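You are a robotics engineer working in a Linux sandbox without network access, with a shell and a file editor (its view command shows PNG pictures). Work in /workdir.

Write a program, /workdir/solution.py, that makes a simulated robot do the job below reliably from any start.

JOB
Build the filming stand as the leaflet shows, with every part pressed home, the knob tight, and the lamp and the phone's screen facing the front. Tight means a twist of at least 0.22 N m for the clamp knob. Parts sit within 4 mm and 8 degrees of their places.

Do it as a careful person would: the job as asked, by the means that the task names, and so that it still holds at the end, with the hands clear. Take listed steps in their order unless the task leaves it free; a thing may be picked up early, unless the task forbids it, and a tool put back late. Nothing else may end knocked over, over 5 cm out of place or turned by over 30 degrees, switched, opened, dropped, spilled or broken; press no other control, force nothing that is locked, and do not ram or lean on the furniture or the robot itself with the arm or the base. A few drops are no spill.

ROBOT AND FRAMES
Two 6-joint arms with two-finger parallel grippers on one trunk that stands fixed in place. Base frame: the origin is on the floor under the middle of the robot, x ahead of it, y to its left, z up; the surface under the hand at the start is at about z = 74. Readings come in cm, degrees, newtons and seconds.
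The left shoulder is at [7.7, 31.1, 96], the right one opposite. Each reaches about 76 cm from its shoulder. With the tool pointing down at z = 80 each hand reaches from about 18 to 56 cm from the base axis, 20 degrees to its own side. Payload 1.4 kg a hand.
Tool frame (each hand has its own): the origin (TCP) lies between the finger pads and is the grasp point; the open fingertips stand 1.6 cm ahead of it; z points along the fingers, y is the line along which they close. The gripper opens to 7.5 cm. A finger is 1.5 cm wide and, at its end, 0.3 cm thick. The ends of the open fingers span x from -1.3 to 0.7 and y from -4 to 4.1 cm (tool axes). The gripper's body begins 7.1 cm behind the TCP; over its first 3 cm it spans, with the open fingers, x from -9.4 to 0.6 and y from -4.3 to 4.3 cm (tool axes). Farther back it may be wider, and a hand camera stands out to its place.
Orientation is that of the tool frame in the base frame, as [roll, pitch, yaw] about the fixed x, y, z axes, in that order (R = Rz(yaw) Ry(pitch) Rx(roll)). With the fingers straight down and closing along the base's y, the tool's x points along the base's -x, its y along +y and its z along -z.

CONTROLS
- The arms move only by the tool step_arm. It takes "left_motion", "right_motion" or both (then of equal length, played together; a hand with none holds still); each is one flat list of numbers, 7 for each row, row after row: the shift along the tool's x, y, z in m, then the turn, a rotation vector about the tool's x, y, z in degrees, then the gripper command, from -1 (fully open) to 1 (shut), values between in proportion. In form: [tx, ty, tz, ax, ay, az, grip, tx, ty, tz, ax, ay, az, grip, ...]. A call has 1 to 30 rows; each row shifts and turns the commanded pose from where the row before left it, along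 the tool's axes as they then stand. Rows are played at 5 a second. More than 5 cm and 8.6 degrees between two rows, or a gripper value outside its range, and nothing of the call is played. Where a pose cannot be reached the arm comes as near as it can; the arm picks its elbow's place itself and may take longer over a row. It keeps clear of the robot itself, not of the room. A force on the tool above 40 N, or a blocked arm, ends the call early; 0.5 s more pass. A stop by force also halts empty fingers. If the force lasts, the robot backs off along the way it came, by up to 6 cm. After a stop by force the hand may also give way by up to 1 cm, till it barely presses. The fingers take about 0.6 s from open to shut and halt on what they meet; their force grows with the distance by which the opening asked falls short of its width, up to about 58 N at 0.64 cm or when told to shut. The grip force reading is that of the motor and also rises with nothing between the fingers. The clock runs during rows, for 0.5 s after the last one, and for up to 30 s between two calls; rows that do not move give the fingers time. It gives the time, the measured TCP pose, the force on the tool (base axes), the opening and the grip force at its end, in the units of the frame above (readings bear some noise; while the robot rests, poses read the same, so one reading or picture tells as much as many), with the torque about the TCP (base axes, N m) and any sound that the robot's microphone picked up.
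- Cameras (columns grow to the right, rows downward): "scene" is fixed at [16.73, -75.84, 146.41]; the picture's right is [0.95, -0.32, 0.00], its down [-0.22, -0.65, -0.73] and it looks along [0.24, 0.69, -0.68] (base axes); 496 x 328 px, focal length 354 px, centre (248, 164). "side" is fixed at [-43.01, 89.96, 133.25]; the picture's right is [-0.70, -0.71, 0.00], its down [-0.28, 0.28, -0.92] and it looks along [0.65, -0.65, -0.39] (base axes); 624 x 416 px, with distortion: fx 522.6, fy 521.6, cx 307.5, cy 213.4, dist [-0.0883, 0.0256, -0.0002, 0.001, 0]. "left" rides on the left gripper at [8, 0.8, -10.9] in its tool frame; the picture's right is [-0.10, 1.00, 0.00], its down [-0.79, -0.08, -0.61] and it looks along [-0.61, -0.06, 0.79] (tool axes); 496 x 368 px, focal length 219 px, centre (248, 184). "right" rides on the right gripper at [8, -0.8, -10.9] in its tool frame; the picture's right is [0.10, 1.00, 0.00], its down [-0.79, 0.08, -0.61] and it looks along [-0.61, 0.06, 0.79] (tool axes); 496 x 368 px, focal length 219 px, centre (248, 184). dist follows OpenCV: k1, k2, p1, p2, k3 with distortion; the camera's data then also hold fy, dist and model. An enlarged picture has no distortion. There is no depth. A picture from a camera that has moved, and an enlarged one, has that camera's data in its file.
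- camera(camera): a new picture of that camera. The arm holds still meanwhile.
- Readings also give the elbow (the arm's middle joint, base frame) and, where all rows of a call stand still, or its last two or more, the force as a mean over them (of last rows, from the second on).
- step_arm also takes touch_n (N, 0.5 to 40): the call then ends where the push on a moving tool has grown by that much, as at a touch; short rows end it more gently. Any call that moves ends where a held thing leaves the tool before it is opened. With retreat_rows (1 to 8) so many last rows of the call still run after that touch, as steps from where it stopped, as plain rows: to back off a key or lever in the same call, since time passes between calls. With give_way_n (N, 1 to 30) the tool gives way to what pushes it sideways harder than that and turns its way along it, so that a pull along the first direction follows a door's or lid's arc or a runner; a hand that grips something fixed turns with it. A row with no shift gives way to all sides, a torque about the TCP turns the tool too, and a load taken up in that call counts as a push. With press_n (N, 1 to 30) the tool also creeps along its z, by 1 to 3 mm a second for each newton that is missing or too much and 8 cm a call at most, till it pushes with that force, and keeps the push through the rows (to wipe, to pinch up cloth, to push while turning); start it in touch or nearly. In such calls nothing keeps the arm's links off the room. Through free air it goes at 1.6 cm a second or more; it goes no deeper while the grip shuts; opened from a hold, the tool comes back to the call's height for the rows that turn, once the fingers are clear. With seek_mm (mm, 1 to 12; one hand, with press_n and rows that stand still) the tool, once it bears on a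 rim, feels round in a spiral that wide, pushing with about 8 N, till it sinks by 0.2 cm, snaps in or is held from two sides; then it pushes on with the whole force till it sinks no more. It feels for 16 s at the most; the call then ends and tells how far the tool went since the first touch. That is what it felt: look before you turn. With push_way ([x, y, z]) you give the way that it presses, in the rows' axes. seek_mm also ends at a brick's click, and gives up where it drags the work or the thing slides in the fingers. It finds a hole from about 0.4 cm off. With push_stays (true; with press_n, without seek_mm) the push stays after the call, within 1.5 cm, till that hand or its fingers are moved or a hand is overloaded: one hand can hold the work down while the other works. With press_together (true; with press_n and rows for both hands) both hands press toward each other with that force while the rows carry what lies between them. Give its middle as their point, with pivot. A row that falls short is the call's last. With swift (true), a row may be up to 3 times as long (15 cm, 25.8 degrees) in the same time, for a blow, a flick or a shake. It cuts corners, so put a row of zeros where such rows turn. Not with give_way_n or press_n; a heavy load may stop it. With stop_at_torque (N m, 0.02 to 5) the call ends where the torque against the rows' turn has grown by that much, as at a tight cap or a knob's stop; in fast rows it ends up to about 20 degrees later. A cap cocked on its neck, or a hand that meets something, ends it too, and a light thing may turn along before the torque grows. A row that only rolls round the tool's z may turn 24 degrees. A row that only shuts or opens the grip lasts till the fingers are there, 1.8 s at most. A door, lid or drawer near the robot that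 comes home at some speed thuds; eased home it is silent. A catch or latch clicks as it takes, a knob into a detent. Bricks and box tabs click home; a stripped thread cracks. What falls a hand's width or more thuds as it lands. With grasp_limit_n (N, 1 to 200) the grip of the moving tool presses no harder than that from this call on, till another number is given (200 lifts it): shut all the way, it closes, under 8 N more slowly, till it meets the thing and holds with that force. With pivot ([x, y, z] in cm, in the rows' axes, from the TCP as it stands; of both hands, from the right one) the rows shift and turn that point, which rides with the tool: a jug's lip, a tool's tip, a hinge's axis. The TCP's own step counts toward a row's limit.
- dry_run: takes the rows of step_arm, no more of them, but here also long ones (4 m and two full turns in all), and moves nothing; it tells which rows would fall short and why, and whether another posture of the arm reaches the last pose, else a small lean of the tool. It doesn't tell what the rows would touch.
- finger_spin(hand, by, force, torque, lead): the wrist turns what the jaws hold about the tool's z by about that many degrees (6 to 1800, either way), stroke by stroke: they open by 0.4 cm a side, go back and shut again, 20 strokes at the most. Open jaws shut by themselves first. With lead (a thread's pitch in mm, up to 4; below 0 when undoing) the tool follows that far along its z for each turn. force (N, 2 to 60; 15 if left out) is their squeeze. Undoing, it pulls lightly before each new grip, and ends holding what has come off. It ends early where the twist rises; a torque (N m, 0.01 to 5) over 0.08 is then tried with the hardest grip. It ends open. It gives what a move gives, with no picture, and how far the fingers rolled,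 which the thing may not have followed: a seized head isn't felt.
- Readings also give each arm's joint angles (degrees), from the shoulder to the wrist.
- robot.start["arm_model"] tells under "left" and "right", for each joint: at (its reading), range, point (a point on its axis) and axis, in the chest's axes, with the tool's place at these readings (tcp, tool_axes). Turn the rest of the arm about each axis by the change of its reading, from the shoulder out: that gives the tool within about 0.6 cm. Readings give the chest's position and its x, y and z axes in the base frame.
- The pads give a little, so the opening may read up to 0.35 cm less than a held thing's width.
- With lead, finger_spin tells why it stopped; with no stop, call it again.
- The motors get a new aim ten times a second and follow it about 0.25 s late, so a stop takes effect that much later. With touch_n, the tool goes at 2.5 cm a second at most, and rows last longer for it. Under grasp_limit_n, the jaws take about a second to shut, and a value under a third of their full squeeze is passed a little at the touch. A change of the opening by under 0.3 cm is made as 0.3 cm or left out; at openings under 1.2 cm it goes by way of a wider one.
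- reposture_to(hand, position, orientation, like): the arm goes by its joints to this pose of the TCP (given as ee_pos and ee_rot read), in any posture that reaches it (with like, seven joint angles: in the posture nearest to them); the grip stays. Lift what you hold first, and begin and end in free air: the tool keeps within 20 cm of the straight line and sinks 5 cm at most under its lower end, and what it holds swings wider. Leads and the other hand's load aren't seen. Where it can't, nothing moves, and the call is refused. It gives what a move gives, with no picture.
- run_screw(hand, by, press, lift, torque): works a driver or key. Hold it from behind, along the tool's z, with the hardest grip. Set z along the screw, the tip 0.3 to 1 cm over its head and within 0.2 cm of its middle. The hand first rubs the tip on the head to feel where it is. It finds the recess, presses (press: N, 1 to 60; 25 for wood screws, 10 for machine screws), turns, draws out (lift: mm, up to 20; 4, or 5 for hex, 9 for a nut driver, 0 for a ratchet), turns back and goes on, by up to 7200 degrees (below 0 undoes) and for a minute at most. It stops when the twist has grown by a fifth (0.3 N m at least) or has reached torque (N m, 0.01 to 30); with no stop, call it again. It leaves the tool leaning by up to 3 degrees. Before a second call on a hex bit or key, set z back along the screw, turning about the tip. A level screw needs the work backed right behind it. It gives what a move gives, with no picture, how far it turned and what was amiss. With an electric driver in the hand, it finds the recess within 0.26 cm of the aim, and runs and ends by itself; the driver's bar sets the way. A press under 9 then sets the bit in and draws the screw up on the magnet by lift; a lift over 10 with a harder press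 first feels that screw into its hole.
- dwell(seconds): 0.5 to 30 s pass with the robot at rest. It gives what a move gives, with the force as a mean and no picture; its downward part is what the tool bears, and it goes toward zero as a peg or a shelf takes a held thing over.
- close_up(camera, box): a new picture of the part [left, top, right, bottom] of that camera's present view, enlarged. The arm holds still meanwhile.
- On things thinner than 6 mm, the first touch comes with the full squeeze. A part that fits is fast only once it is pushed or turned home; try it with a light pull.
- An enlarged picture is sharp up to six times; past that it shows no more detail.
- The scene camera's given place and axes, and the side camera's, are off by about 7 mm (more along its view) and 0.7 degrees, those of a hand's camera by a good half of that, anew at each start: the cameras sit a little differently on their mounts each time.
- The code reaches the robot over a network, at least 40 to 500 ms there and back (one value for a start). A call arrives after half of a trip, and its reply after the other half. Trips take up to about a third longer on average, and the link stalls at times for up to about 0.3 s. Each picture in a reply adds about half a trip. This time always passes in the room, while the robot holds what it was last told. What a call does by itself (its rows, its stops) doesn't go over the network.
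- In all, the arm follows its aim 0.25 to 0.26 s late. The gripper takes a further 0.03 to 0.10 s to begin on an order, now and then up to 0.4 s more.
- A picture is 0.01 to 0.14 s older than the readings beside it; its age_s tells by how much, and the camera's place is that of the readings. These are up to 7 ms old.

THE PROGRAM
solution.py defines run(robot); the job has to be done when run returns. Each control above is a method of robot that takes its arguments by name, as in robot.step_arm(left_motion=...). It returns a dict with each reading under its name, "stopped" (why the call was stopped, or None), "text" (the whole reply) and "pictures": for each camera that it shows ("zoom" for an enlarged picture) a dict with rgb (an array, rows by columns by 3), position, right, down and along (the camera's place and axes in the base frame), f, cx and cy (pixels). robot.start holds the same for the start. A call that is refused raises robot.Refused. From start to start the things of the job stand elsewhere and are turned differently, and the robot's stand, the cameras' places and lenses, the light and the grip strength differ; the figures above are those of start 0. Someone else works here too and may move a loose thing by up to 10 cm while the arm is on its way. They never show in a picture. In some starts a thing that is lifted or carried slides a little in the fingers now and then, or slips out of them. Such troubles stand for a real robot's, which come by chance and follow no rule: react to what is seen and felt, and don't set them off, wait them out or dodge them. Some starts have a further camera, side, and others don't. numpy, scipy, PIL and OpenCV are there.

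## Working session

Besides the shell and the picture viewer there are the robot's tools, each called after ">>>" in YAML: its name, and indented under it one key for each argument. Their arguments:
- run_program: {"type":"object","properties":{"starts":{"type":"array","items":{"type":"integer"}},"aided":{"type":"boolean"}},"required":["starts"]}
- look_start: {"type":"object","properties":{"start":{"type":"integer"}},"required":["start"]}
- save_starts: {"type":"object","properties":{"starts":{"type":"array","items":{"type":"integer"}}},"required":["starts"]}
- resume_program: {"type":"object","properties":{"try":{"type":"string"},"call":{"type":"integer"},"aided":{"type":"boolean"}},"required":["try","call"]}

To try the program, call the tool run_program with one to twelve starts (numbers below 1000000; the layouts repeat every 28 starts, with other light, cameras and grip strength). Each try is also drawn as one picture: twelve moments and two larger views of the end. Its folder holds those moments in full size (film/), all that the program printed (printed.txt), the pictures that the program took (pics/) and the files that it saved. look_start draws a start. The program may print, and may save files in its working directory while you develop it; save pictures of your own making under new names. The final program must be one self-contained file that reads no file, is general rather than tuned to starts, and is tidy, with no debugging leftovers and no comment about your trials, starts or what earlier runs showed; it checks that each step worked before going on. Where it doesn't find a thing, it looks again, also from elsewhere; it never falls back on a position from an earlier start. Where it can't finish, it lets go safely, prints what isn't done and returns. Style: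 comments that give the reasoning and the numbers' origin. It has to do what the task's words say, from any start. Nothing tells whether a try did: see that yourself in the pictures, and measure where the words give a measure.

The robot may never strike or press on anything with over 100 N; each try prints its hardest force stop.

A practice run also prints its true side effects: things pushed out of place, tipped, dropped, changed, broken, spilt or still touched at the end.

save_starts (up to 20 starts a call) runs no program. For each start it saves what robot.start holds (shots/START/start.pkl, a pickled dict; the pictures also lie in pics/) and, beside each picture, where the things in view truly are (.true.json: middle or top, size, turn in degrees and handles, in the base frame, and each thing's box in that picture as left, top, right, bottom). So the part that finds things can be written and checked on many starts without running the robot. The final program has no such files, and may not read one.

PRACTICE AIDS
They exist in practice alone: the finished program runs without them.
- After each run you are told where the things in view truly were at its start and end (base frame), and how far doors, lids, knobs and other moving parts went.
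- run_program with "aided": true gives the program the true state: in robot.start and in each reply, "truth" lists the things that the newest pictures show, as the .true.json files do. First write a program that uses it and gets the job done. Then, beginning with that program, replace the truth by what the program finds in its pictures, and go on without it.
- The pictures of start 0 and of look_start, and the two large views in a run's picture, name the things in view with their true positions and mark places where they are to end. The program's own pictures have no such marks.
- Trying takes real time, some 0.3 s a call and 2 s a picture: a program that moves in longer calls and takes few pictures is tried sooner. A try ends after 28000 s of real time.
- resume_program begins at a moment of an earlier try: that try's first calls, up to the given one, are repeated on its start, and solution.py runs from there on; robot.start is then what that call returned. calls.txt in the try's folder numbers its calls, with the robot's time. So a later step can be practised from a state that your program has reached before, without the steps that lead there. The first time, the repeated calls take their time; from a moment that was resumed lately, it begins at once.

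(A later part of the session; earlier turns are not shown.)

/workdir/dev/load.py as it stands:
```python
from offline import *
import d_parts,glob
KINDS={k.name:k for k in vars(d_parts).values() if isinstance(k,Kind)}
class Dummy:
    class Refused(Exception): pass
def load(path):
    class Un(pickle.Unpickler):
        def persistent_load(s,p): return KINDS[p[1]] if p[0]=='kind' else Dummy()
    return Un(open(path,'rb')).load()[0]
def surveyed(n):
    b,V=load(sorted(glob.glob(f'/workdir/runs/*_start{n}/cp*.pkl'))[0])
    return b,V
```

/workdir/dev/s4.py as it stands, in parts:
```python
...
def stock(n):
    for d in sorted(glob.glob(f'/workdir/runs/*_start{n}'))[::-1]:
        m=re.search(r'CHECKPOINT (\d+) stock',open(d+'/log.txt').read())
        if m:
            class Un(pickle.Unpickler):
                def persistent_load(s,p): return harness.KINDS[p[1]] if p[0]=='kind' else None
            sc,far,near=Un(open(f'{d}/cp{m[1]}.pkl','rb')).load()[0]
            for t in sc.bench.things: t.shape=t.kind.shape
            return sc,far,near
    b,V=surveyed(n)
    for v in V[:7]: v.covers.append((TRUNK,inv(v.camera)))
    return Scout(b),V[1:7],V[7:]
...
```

```bash
cd /workdir; sed -i 's/            for t in sc.bench.things: t.shape=t.kind.shape/            for t in sc.bench.things: t.squashed=None/' dev/s4.py; TRACE=1 ALL=1 PIC=1 ./py dev/s4.py 135
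```

```text
Traceback (most recent call last):
  File "/workdir/dev/s4.py", line 46, in <module>
    for n in sys.argv[1:]: run(int(n))
                           ~~~^^^^^^^^
  File "/workdir/dev/s4.py", line 19, in run
    sc,far,near=stock(n);b=sc.bench;t0=time.time();o=[];adopt,admit,place=Search.adopt,Search.admit,Scout.calibrate
                ~~~~~^^^
  File "/workdir/dev/s4.py", line 12, in stock
    sc,far,near=Un(open(f'{d}/cp{m[1]}.pkl','rb')).load()[0]
                ~~~~~~~~~~~~~~~~~~~~~~~~~~~~~~~~~~~~~~~^^
AttributeError: Can't get attribute 'Refused' on <module '__main__' from '/workdir/dev/s4.py'>
```

View /workdir/v/a.png

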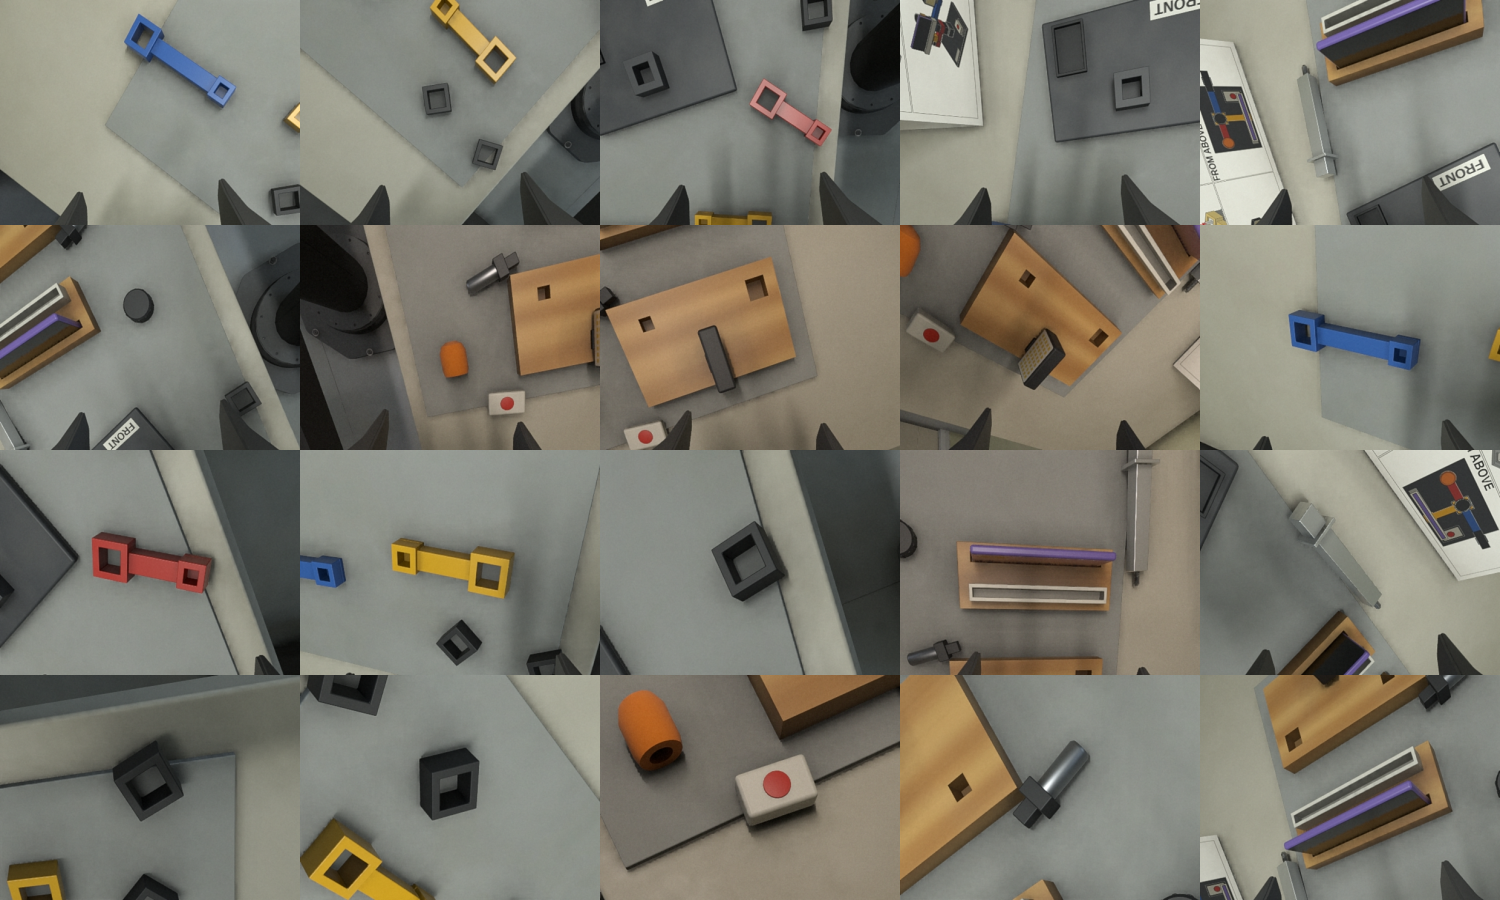

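```bash
cd /workdir; sed -i "s/            class Un(pickle.Unpickler):/            class Un(pickle.Unpickler):\n                def find_class(s,m,n): return Exception if n=='Refused' else super().find_class(m,n)/" dev/s4.py; TRACE=1 ALL=1 PIC=1 ./py dev/s4.py 135
```

```text
spar49 spho42 sbas43 slon35 ssho26 llon24 lmed24 lbas23 lsho26 lbas31 lpho35 lpho29 rpar21
135 28s off [0.5 0.4] [13/13 d0.5] phone b 0.51c ; base 0.46c ; parts b 0.33c ; long ar 0.41c 0.2cm tilt 7/0 BAD; short a 0.30c ; medium  0.24c ; clamp k 0.55c ; sleeve 0.36c ; column 0.35c ; phone 0.35c ; sleeve 0.34c ; sleeve 0.30 0.5cm tilt 17/0 BAD; shutter 0.29c ; microph 0.25c ; cradle 0.24 ; windscr 0.20 ; lamp 0.19 ; NO leaflet doubt 13
```

```bash
cd /workdir && ls && wc -l src/*.py && cat solution.py && cat resume.txt | head
```

```text
dev
l2
l3
lg
log.txt
pics
py
resume.txt
runs
s2
s4
shots
sj
solution.py
src
start0
v
   261 src/a_geom.py
   197 src/b_vision.py
    88 src/c_kinematics.py
   183 src/d_parts.py
   122 src/e_belief.py
   209 src/f_arm.py
   287 src/g_bench.py
   490 src/h_plan.py
   413 src/i_search.py
   178 src/j_scout.py
   560 src/k_job.py
  2988 total
import sys; sys.path[:0]=['/workdir/dev','/workdir/src']
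import aid
def run(robot): aid.main(robot)
047_start90 902
047_start84 921
047_start92 802
```

```bash
cd /workdir && sed -n 1,290p src/k_job.py
```

```text
from j_scout import *

# --------------------------------------------------------------------------------------
# The job.
# --------------------------------------------------------------------------------------
ORDER = (REMOTE, COLUMN, SLEEVE, SHORT_ARM, SLEEVE, LONG_ARM, SLEEVE, MEDIUM_ARM, KNOB, CRADLE, LAMP, MICROPHONE, PHONE, WINDSCREEN)
UNCLAMPED = (REMOTE, CRADLE, LAMP, MICROPHONE, PHONE, WINDSCREEN)


def nearest_turn(thing, goal):
    """The symmetry by which a part at its goal is turned."""
    return inv(nearest(thing, goal.T))


class Job:
    def __init__(self, robot):
        self.robot = Link(robot)
        self.bench = Bench(self.robot)
        self.planner, self.scout = Planner(self.bench), Scout(self.bench)
        self.base, self.built, self.placed, self.done = None, [], {}, {}

    # ---- looking while at work

    def look_at_load(self, arm, guesses=()):
        """See how the hand holds its load. guesses: other poses that it may have in the hand."""
        bench, thing = self.bench, arm.load
        for margin in (1 + len(guesses) / 3, 4):
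            view = bench.picture(arm.side, thing.corners, margin)
            if margin == 4:
                # It may have slid or swung far between the pads.
                poses = arm.T @ np.array([shift(x, 0, z) @ about(PAD * Z, turn(Y, angle)) @ thing.local
                                          for x, z, angle in RANDOM.normal(size=(4000, 3)) * (0.9, 0.9, 25)])
                search = Search(bench, [view], True)
                guesses = inv(arm.T) @ search.unlike(thing.kind, poses, search.judge(thing.kind, poses, 0.2), 4)
            if len(guesses):
                cov = spread(0.25, 0.1, 0.25, 4, 4, 4)
                best = max((fit([view], [(thing.shape, np.eye(4))], arm.T @ local, in_axes(arm.T, cov)) for local in guesses),
                           key=lambda result: result.support)
                if best.support > SEEN:
                    thing.reset(arm, inv(arm.T) @ best.T, cov / 4)
            if bench.observe(view, thing, jump=SLIP).support > SEEN:
                return
        thing.tumbled = True
        raise Trouble(f"the {thing.name} does not sit in the hand as it should")

    def look_at_stand(self, arm, points=None, margin=1.0, jump=None, camera=None, also=()):
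        """Fit the held part and all built parts in one picture, so that the camera's errors cancel."""
        view = self.bench.picture(camera or arm.side, points, margin)
        whole = self.bench.observe(view, self.base, jump, self.built[1:])
        for thing in [*self.built, *also][len(self.built) == 1:]:
            self.bench.observe(view, thing)
        if arm.load:
            self.bench.observe(view, arm.load, jump=SLIP if view.name in SIDES else None)
        return whole.support

    # ---- taking and letting go

    def grasp(self, thing, pick):
        """Come in along the fingers, close them on the thing, and check the width."""
        bench, arm = self.bench, pick.arm
        offered = isinstance(thing.parent, Arm)
        if not offered:
            bench.park(arm.twin)
        arm.opening = pick.opening
        bench.go(arm, thing.T @ pick.grasp @ shift(z=-STAND_OFF if offered else -BACK))
        for back in (BACK, 2) if offered else (2,):
            view, before = bench.picture(arm.side, thing.corners, 2.5 if back == BACK else 1.5), thing.T
            result = bench.observe(view, thing, jump=SLIP if offered else NUDGE if bench.loose(thing) else None)
            # If it is hidden from here, the last look has to do.
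            if result.support < SEEN and result.count > 35:
                thing.checked = False
                raise Trouble(f"the {thing.name} is not where it was")
            if not offered and np.linalg.norm(thing.corners - apply(before, thing.kind.body.corners), axis=1).max() > 2.5:
                raise Trouble(f"the {thing.name} has moved")
            if not arm.line(thing.T @ pick.grasp @ shift(z=-back), 0.3):
                raise Trouble(f"the hand was stopped short of the {thing.name}")
        T = thing.T @ pick.grasp
        arm.settle(T @ shift(z=-2), T[:3, 3], in_axes(T, spread(0.2, 0.15, 0.4, 2, 2, 2)))
        if not arm.line(T, 0.3):
            raise Trouble(f"the hand was stopped short of the {thing.name}")
        arm.settle(T, T[:3, 3], in_axes(T, spread(0.15, 0.12, 0.12, 2, 2, 2)))
        # 8 N hold the foam well, and flatten it by a third.
        arm.grip(0, 8 if thing.kind.soft else FULL_GRIP)
        # The pads give, so the opening reads up to 0.35 cm less than the width. What is pinched askew may swing square.
        least = 0.4 * pick.width if pick.skewed or thing.kind.soft else pick.width - 0.5
        if not least < arm.width < pick.width + 0.25:
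            thing.checked = False
            raise Trouble(f"the fingers did not close on the {thing.name} as planned")

    def take(self, thing, pick):
        """Grasp a thing and lift it clear of where it lay or stood, or have the other hand let go of it."""
        arm, giver = pick.arm, thing.parent if isinstance(thing.parent, Arm) else None
        self.grasp(thing, pick)
        if giver:
            self.let_go(giver, arm, STAND_OFF)
        else:
            thing.hand_to(arm)
        # The pads square the thing up and centre it.
        held, middle = thing.local, apply(thing.local @ pick.grasp, PAD * Z)
        axes = np.array([way * held[:3, :3] @ axis for _, axis, _, _ in thing.kind.grips for way in (1, -1)])
        across = axes[axes[:, 1].argmax()] if pick.skewed else (held @ pick.grasp)[:3, 1]
        squared = shift(y=-middle[1]) @ about(middle, swing(across, Y)) @ held
        thing.reset(arm, squared, spread(0.15, 0.05, 0.15, 1, 2, 1))
        arm.load = thing
        if giver:
            self.bench.park(giver)
        elif not arm.line(shift(z=3) @ arm.T, 0.3):
            raise Trouble(f"the {thing.name} did not come up freely")
        self.look_at_load(arm, slide(held, squared, 4) if pick.skewed else ())

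    def let_go(self, arm, parent=None, back=BACK, width=0.0):
        """Open just enough to leave, also if what was gripped springs back to a width, and draw back along the fingers."""
        thing, arm.load = arm.load, None
        if thing:
            thing.hand_to(parent)
            width = np.ptp(thing.kind.body.corners[:, 0]) * thing.kind.soft
        arm.grip(max(arm.width, width) + 1.2)
        arm.line(arm.T @ shift(z=-back))

    def find(self, kind):
        """A thing of this kind that is not built in yet: the one in hand, or else the nearest to the stand."""
        things = [t for t in self.bench.all(kind) if t not in self.built] or [self.scout.missing(kind)]
        return min(things, key=lambda t: (self.bench.loose(t), norm(t.middle - (self.base or t).middle)))

    def lift(self, thing, goal=None):
        self.scout.inspect(thing)
        # The search for a grasp in a tight place goes partly by chance.
        for _ in range(4):
            pick = self.planner.pick(thing, goal)
            if pick:
                return self.take(thing, pick)
        thing.checked = False
        raise Trouble(f"no way to take the {thing.name}")

    def fetch(self, thing, goal):
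        """Get a part into a grasp with which it can be fitted, and bring it over its mate."""
        bench, planner = self.bench, self.planner
        for _ in range(8):
            if not isinstance(thing.parent, Arm):
                self.lift(thing, goal)
            arm, held = thing.parent, thing.local
            self.withdraw(arm, goal)
            direct = planner.direct(arm, goal)
            meeting, pick = planner.meeting(arm, goal) if direct.cost > PASS + 4 else (None, None)
            cost = min(direct.cost, pick.cost if pick else np.inf)
            spot = planner.putting(arm, goal) if cost > PUT + 4 else None
            if spot and spot.cost < cost:
                self.set_down(spot)
            elif cost < direct.cost:
                bench.go(arm, meeting @ inv(thing.local))
                self.look_at_load(arm)
                self.take(thing, pick)
            elif cost < np.inf:
                bench.park(arm.twin)
                spare = leeway(arm.joints(direct.tool_at(goal.rise + 1))) > 2
                bench.go(arm, direct.tool_at(goal.rise + spare))
                self.look_at_load(arm)
                if max(np.divide(apart(held, thing.local), (0.5, 6))) < 1:
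                    return direct
        raise Trouble(f"no way to carry the {thing.name}")

    def withdraw(self, arm, goal):
        """Lift the load straight out of its mate, if it is in or on it."""
        offset = arm.load.T[:3, 3] - goal.T[:3, 3]
        if norm(offset[:2]) < 2 and offset[2] < goal.rise:
            arm.line(shift(z=goal.rise + 0.5 - offset[2]) @ arm.T, 0.2)

    def set_down(self, plan):
        bench, arm = self.bench, plan.arm
        thing = arm.load
        bench.park(arm.twin)
        bench.go(arm, plan.tool_at(2))
        if not thing.tumbled:
            self.look_at_load(arm)
        arm.line(plan.tool_at(1), 0.2)
        arm.settle(plan.tool_at(1), thing.middle, spread(0.4, 0.4, 0.3, 1.5, 1.5, 3))
        arm.line(plan.tool_at(plan.short or -0.25), 0.12)
        self.let_go(arm, bench.room)
        bench.lay(thing)
        thing.loosen(spread(0.15, 0.15, 0.5, 4, 4, 2))
        bench.rests_like(thing, plan.T)
        thing.checked = bench.observe(bench.picture(arm.side, thing.corners, 1.5), thing, jump=NUDGE).support > 0.5
        thing.checked &= not thing.tumbled

    def put_aside(self, thing):
        if not isinstance(thing.parent, Arm):
            self.lift(thing)
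        spot = self.planner.putting(thing.parent) or self.planner.lowering(thing.parent)
        if spot is None:
            raise Trouble(f"no room to put the {thing.name} down")
        self.set_down(spot)

    # ---- the base

    def drag(self, base, pick, path):
        """Slide the base along a path. It weighs 2.6 kg, of which the hand bears its payload of 1.4."""
        bench, arm = self.bench, pick.arm
        self.grasp(base, pick)
        base.hand_to(arm)
        arm.load = base
        # The rest of its weight makes 7 N of friction, and twists the wrist by 4 degrees.
        twist = sum(between(A, B)[5] for A, B in zip(path, path[1:]))
        beyond = path[-1] @ turn(Z, np.clip(math.degrees(twist) / 2, -4, 4))
        way = (path[-1, :3, 3] - path[0, :3, 3]) * (1, 1, 0)
        # Much faster than 1 cm a second, the base chatters and takes the board along.
        arm.follow(arm.joints(np.array([*path[1:], beyond]) @ inv(base.local)), 0.13, force=7 * way / max(norm(way), 6))
        arm.load = None
        bench.lay(base)
        arm.play([arm.rest(arm.q)] * 2)
        self.let_go(arm)
        base.loosen(spread(0.6, 0.6, 1, 5, 5, 3))
        bench.rests_like(base, path[0])
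        bench.board.loosen(spread(0.4, 0.4, 0, 0, 0, 0.6))
        base.checked = False

    def move_base(self):
        bench = self.bench
        base = self.base = self.find(BASE)
        for _ in range(8):
            self.scout.inspect(base)
            path, blocking = self.planner.base_path(base)
            bench.reserved = [(BASE.body, T) for T in ([base.T] if path is None else path[::2])]
            for thing in sorted(blocking, key=lambda t: -t.middle[2]):
                self.put_aside(thing)
            if path is None:
                break
            self.drag(base, *self.planner.dragging(base, path))
        bench.reserved = [(Shape(box(28, 20, 0, 20, "black", (2, 0)), None), base.T)]
        self.built = [base]

    # ---- fitting a part

    def hover(self, plan, gap, slack, aside=(0, 0), tries=6):
        """Hold the load's lower end a gap over its mate's mouth, to within some slack."""
        T = shift(*aside) @ plan.tool_at(plan.goal.depth + gap)
        if abs(plan.offset[2] - plan.goal.depth - gap) > 0.3:
            plan.arm.line(T, 0.2)
        plan.arm.settle(T, plan.mouth, spread(slack, slack, 3 * slack, *[16 * slack] * 3), tries)

    def look_across(self, plan):
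        """Have the free hand see the load and its mate from the side, if it can get there."""
        arm, middle = plan.arm, plan.T[:3, 3] + plan.goal.depth * Z
        eye = arm.eye.T[:3, 3] - middle
        try:
            self.bench.go_look(middle, 22, middle + np.array([eye, eye * (-1, -1, 1), Z]), arm)
        except Trouble as trouble:
            return print(f"Leaving out a view: {trouble}.")
        self.look_at_stand(arm, np.vstack([plan.goal.parent.corners, arm.load.corners]), 2, camera=arm.twin.side)

    def line_up(self, plan, across):
        """Bring the load just over its mate's mouth, and see from all sides how the two stand."""
        arm = plan.arm
        self.hover(plan, 0.8, 0.15)
        self.look_at_stand(arm, np.vstack([plan.goal.parent.corners, arm.load.corners]))
        if across:
            self.look_across(plan)
        self.hover(plan, 0.4, 0.1)
        for camera in self.bench.eyes.keys() - SIDES:
            self.look_at_stand(arm, plan.mouth[None], 6, camera=camera)
        self.look_at_stand(arm, plan.mouth + np.outer((2.5, -1.5), Z), 3)

    def tap(self, plan, aside):
        """Lower the load lightly a little aside of the mouth's middle; returns where it starts and where it ends."""
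        self.hover(plan, 0.3, 0.05, aside, 3)
        start = plan.offset[:2]
        plan.arm.line(shift(*aside) @ plan.tool_at(plan.goal.depth - 0.75), 0.1, force=-Z)
        return np.array([start, plan.offset[:2]])

    def enter(self, plan):
        """Bring the load's lower end into its mate.

        The parts have no chamfers and about 1 mm of play, and the cameras are as far out. The wrist is too soft
        to slide a part about on a rim, so it is tapped down, each time where the mouth now most likely is.
        """
        arm, goal = plan.arm, plan.goal
        if self.look_at_stand(arm, jump=NUDGE) < 0.25:
            self.base.checked = False
            raise Trouble("the stand is not where it was")
        self.hover(plan, goal.rise - goal.depth, 0.15)
        # Of an offset at a slot, only the part across it counts.
        drift, tight = np.zeros(2), np.outer(goal.T[:2, 1], goal.T[:2, 1]) if goal.finish == "slot" else np.eye(2)
        for doubt, taps in ((0.09, 4), (0.09, 6), (0.15, 8), (0.22, 8)):
            # The holding hand's camera is a poor judge of the phone and of the foam.
            self.line_up(plan, taps > 4 or goal.finish == "slot" or arm.load.kind.soft)
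            mouths = doubt * RANDOM.normal(size=(600, 2)) @ tight
            odds, near = np.ones(600), np.exp(-((mouths[:, None] - mouths) ** 2).sum(2) / (2 * 0.06 ** 2))
            for _ in range(taps):
                start, end = self.tap(plan, mouths[(near @ odds).argmax()] - drift / 2) @ tight
                if plan.offset[2] < goal.depth - min(0.42, goal.depth / 2):
                    return
```

```bash
cd /workdir && sed -n 290,560p src/k_job.py
```

```text
                    return
                # The load creeps sideways as it comes down and bears on the rim, and has tried all that way.
                drift += 0.6 * (end - start - drift)
                for spot in np.linspace(start, end, 4):
                    odds *= 1 - 0.5 * np.exp(-((mouths - spot) ** 2).sum(1) / (2 * 0.06 ** 2))
        raise Trouble(f"the {arm.load.name} does not go in")

    def sink(self, plan):
        """Slide the load down in short strokes, each aimed at the mate's axis anew. If it sticks, press a little."""
        stuck, lowest = 0, plan.offset[2]
        while stuck < 4 and lowest > plan.short + 0.25:
            plan.arm.line(plan.tool_at(max(plan.short - 0.1, lowest - 2)), 0.2, force=-2 * stuck * Z)
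            stuck, lowest = stuck + 1 if plan.offset[2] > lowest - 0.15 else 0, min(lowest, plan.offset[2])

    def slot_in(self, plan):
        """Put a long part into a slot that is barely longer: one corner first, on to the slot's end, and then level.

        Leaning by 7 degrees, its other corner stays 1.8 cm higher, and the slot's walls guide it down. It is led
        0.7 cm past the end, so that the soft wrist keeps it there with a newton or two.
        """
        arm, goal, half = plan.arm, plan.goal, plan.arm.load.kind.shape.high[0]
        leaning = max((Drop(0, arm, goal, shift(-way) @ about(way * half * X, turn(Y, 7 * way)), tip=way * half * X)
                       for way in (1, -1)), key=lambda option: leeway(arm.joints(option.tool_at(goal.rise))))
        self.enter(leaning)
        onward, half_in = plan.T[:3, :3] @ unit(leaning.tip), leaning.tool_at(goal.depth / 2)
        at_end = shift(*1.7 * onward) @ half_in
        arm.follow(arm.joints(np.array([half_in, *slide(at_end, shift(*0.7 * onward) @ plan.tool_at(0.3), 4)])), 0.1)
        self.sink(plan)
        self.look_across(plan)
        if plan.offset[2] > 0.45:
            raise Trouble(f"the {arm.load.name} does not lie in its slot")

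    def push(self, arm):
        """Push straight down, ever harder, up to 32 N: catches take 25 at most. A snap is followed through by 4 N more."""
        force, catches = 2, self.robot.open_catches
        arm.grip(0)
        while force < 32 and self.robot.open_catches >= catches:
            force += 6
            if not arm.play([arm.rest(arm.q, -(force - step) * Z) for step in (3, 0, 0)]):
                break
        if self.robot.open_catches < catches:
            arm.play([arm.rest(arm.q, -(force + 4) * Z)] * 3)
        arm.play([arm.rest(arm.q, -share * force * Z) for share in (0.7, 0.4, 0.15)])
        arm.play([arm.rest(arm.q)])

    def tighten(self, knob, goal):
        """Screw the knob down, stroke by stroke, until it sits on the top hub and a fresh stroke hardly turns it.

        The strokes stop at 0.42 N m: about twice what is asked for, since the reading is rough, and half what the thread bears.
        """
        bench = self.bench
        arm, stroke = self.planner.stroke(knob)
        bench.park(arm.twin)
        arm.opening = 5.0
        bench.go(arm, knob.T @ stroke[0] @ shift(z=-BACK))
        self.look_at_stand(arm, knob.corners, 3, also=[knob])
        # The thread takes six turns.
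        for _ in range(4 + 600 // len(stroke)):
            T = knob.T @ stroke[0]
            arm.line(T, 0.3)
            arm.settle(T, T[:3, 3], in_axes(T, spread(0.15, 0.12, 0.2, 2, 2, 4)))
            arm.grip(0)
            if not 3.2 < arm.width < 3.9:
                raise Trouble("the fingers did not close on the knob")
            arm.follow(arm.joints(knob.T @ stroke[1:]), 0.7, force=-Z, stop_at_torque=0.42)
            resists = "torque" in str(arm.reply["stopped"])
            arm.grip(5.0)
            reached = np.argmin([apart(arm.T, knob.T @ G)[1] for G in stroke])
            arm.follow(arm.joints(shift(z=0.3) @ knob.T @ stroke[reached::-1]), 1.3)
            knob.loosen(spread(0.01, 0.01, 0.1, 0.1, 0.1, 0.1))
            self.look_at_stand(arm, knob.corners, 2, also=[knob])
            if resists and reached < 5 and knob.local[2, 3] < goal.local[2, 3] + 0.25:
                return self.let_go(arm)
        raise Trouble("the knob does not get tight")

    def look_for_hang(self, views, thing, goal):
        """Fit a part in its seat and in each way that it may hang above it, and believe the best.

        Returns its support, or None if the views show too little of the part.
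        """
        bench = self.bench
        symmetry = nearest_turn(thing, goal)
        hangs = [shift(z=z) for z in np.arange(0, min(goal.depth, 3) + 0.3, 0.4)]
        if goal.finish == "slot":
            half = thing.kind.shape.high[0]
            hangs += [shift(0.3 * way, 0, goal.depth / 2) @ turn(Y, -way * math.degrees(goal.depth / half / 2)) for way in (1, -1)]
        others = [(t.shape, t.T) for t in bench.things if not (t is thing or bench.rides_on(t, thing) or t.kind is WORK_BOARD)]
        riders = [(t.shape, inv(thing.T) @ t.T) for t in bench.things if t is thing or bench.rides_on(t, thing)]
        views = [view for view in views if not bench.edge_on(view, thing)]
        tallies = np.zeros((len(hangs), 2))
        for view, (tally, hang) in itertools.product(views, zip(tallies, hangs)):
            view.camera = view.eye.T
            result = fit([view], riders, goal.T @ hang @ symmetry, in_axes(goal.T, 3 * SEATED), others)
            tally += result.support * result.count, result.count
        if tallies[0, 1] < 35:
            return None
        supports = tallies[:, 0] / np.maximum(tallies[:, 1], 35)
        # Hanging takes more evidence than sitting.
        best = np.argmax(supports + 0.04 * (np.arange(len(hangs)) == 0))
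        thing.reset(goal.parent, goal.local @ hangs[best] @ symmetry, SEATED + spread(0, 0, 0.15 * (best > 0), 0, 0, 0))
        for view in views:
            bench.observe(view, thing)
        return supports[best]

    def look_at_seat(self, arm, thing, goal):
        """Take a part to be in its seat, and check that. Returns how far above its place it is."""
        thing.reset(goal.parent, goal.local @ nearest_turn(thing, goal), SEATED)
        self.look_at_stand(arm, thing.corners, 3)
        for other_sides in range(3):
            view = self.bench.picture(arm.side, thing.corners, 2)
            if (self.look_for_hang([view], thing, goal) or 0) > SEEN:
                return thing.local[2, 3] - goal.local[2, 3]
            if other_sides < 2:
                arm = self.bench.go_look(thing.middle, 24, [view.camera[:3, 3]])
                self.look_at_stand(arm, thing.corners, 6, NUDGE)
        self.lose(thing)
        raise Trouble(f"the {thing.name} is not in its seat")

    def bring(self, thing, goal):
        """Put a part into its seat and let go. Returns the arm that has the better sight of it."""
        plan = self.fetch(thing, goal)
        if goal.finish == "slot":
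            self.slot_in(plan)
        else:
            self.enter(plan)
            self.sink(plan)
        if goal.finish == "press" and wrist_lever(plan.arm.T) < 7:
            self.push(plan.arm)
        self.let_go(plan.arm, goal.parent)
        return plan.arm.twin if goal.finish == "slot" else plan.arm

    def press_home(self, thing, goal, high):
        """Press a seated part, each time from a new grasp, until it sits low and its catch has been heard."""
        for presses in range(4):
            latched = self.robot.open_catches <= 0
            # After three pushes, a catch that stays silent has taken unheard.
            if high < (0.6 if latched and goal.finish == "press" else 0.3) and (latched or presses == 3):
                return
            if presses < 3:
                pick = self.planner.pressing(thing)
                self.grasp(thing, pick)
                self.push(pick.arm)
                self.let_go(pick.arm, width=pick.width)
                high = self.look_at_seat(pick.arm, thing, goal)
        raise Trouble(f"the {thing.name} does not go home")

    def fit_part(self, kind, goal, afresh):
        """One step of the leaflet, from whatever state an earlier try has left; afresh: from a new grasp."""
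        thing = self.find(kind)
        self.scout.inspect(self.base)
        if isinstance(thing.parent, Arm) and (thing.tumbled or afresh):
            self.withdraw(thing.parent, goal)
            spot = self.planner.putting(thing.parent)
            if spot:
                self.set_down(spot)
                thing.checked = False
        # What faces backward, or hangs on the end of its slot, has to come out again.
        amiss = kind in BACKS and apart(thing.T, goal.T)[1] > (3.5 if goal.finish == "slot" else 90)
        if thing.parent is not goal.parent or afresh or amiss:
            arm = self.bring(thing, goal)
        else:
            arm = self.bench.go_look(thing.middle, 24)
        high = self.look_at_seat(arm, thing, goal)
        if goal.finish == "turn":
            self.tighten(thing, goal)
        elif goal.finish == "slot" and high > 0.6:
            raise Trouble(f"the {thing.name} hangs on the end of its slot")
        else:
            self.press_home(thing, goal, high)
        return thing

    # ---- mishaps, and the whole

    def lose(self, thing):
        """A thing has fallen: it lies somewhere below, any way up."""
        thing.reset(self.bench.room, shift(*thing.middle[:2], BOARD) @ thing.kind.rests[0], spread(4, 4, 1, 20, 20, 20))
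        thing.checked, thing.sure, thing.tumbled = False, False, True

    def recover(self, goal=None):
        """After a mishap: see what the hands still hold, and free the empty ones."""
        bench, reply = self.bench, self.robot.call("dwell", seconds=0.5)
        for arm in bench.arms.values():
            arm.take(reply)
            thing = arm.load
            if thing and arm.width < 0.4:
                arm.load = None
                # What slips out over its mate most likely drops into it.
                if goal and norm((thing.T - goal.T)[:2, 3]) < 0.5:
                    thing.hand_to(goal.parent)
                else:
                    self.lose(thing)
        for arm in bench.arms.values():
            if not arm.load and bench.clearance(arm, arm.q[None])[0] < 2:
                self.let_go(arm, back=STAND_OFF if arm.twin.load else BACK)
            elif arm.load and goal:
                self.withdraw(arm, goal)

    def attempt(self, step, goal=None):
        """Do a step, trying again after mishaps; the step is told whether to start afresh."""
        for tries in range(6):
            try:
                if tries:
                    self.recover(goal)
                return step(tries in (2, 4))
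            except Exception as trouble:
                print(f"Trying again: {trouble}.")
        raise Trouble("six tries have failed")

    def look_over(self):
        """Look at the finished stand from three sides. Returns the steps whose parts are not as they should be."""
        bench, views = self.bench, []
        middle = apply(self.base.T, (*SOCKET, 17))
        for _ in range(3):
            arm = bench.go_look(middle, 32, [middle + Z] + [view.camera[:3, 3] for view in views])
            self.look_at_stand(arm, jump=NUDGE)
            views.append(bench.keep(bench.picture(arm.side, np.vstack([t.corners for t in self.built]))))
        search, wrong = Search(bench, views), []
        for step, (thing, goal) in self.done.items():
            support = self.look_for_hang(views, thing, goal) if thing.kind in UNCLAMPED else None
            if support is None:
                continue
            if support < 0.25:
                self.lose(thing)
            elif thing.kind in BACKS and search.facing(thing.kind, thing.T) < -0.1:
                thing.reset(thing.parent, thing.local @ turn(Z, 180), SEATED)
            elif thing.local[2, 3] < goal.local[2, 3] + 0.35:
                continue
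            wrong.append(step)
        return wrong

    def build(self):
        for step, (kind, goal) in enumerate(leaflet(self.base, self.placed)):
            if step not in self.done:
                self.robot.open_catches = int(goal.finish == "press")
                thing = self.attempt(functools.partial(self.fit_part, kind, goal), goal)
                self.built.append(thing)
                self.placed[kind], self.done[step] = thing, (thing, goal)

    def work(self):
        self.attempt(lambda afresh: self.scout.survey())
        self.attempt(lambda afresh: self.move_base())
        for _ in range(3):
            self.build()
            wrong = self.attempt(lambda afresh: self.look_over())
            if not wrong:
                return
            for step in wrong:
                self.built.remove(self.done.pop(step)[0])
        raise Trouble("some parts do not stay as they should")

    def stand_clear(self):
        """Put down whatever is still held, and take both hands away."""
        for arm in self.bench.arms.values():
            if arm.load:
                self.put_aside(arm.load)
        for arm in self.bench.arms.values():
            self.bench.park(arm)


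def run(robot):
    job = Job(robot)
    try:
        job.work()
        print("The stand is built and checked.")
    except Trouble as trouble:
        print(f"Giving up: {trouble}. Not done:", ", ".join(kind.name for step, kind in enumerate(ORDER) if step not in job.done))
    try:
        job.recover()
        job.attempt(lambda afresh: job.stand_clear())
    except Exception as trouble:
        print(f"The hands are not clear: {trouble}.")
```

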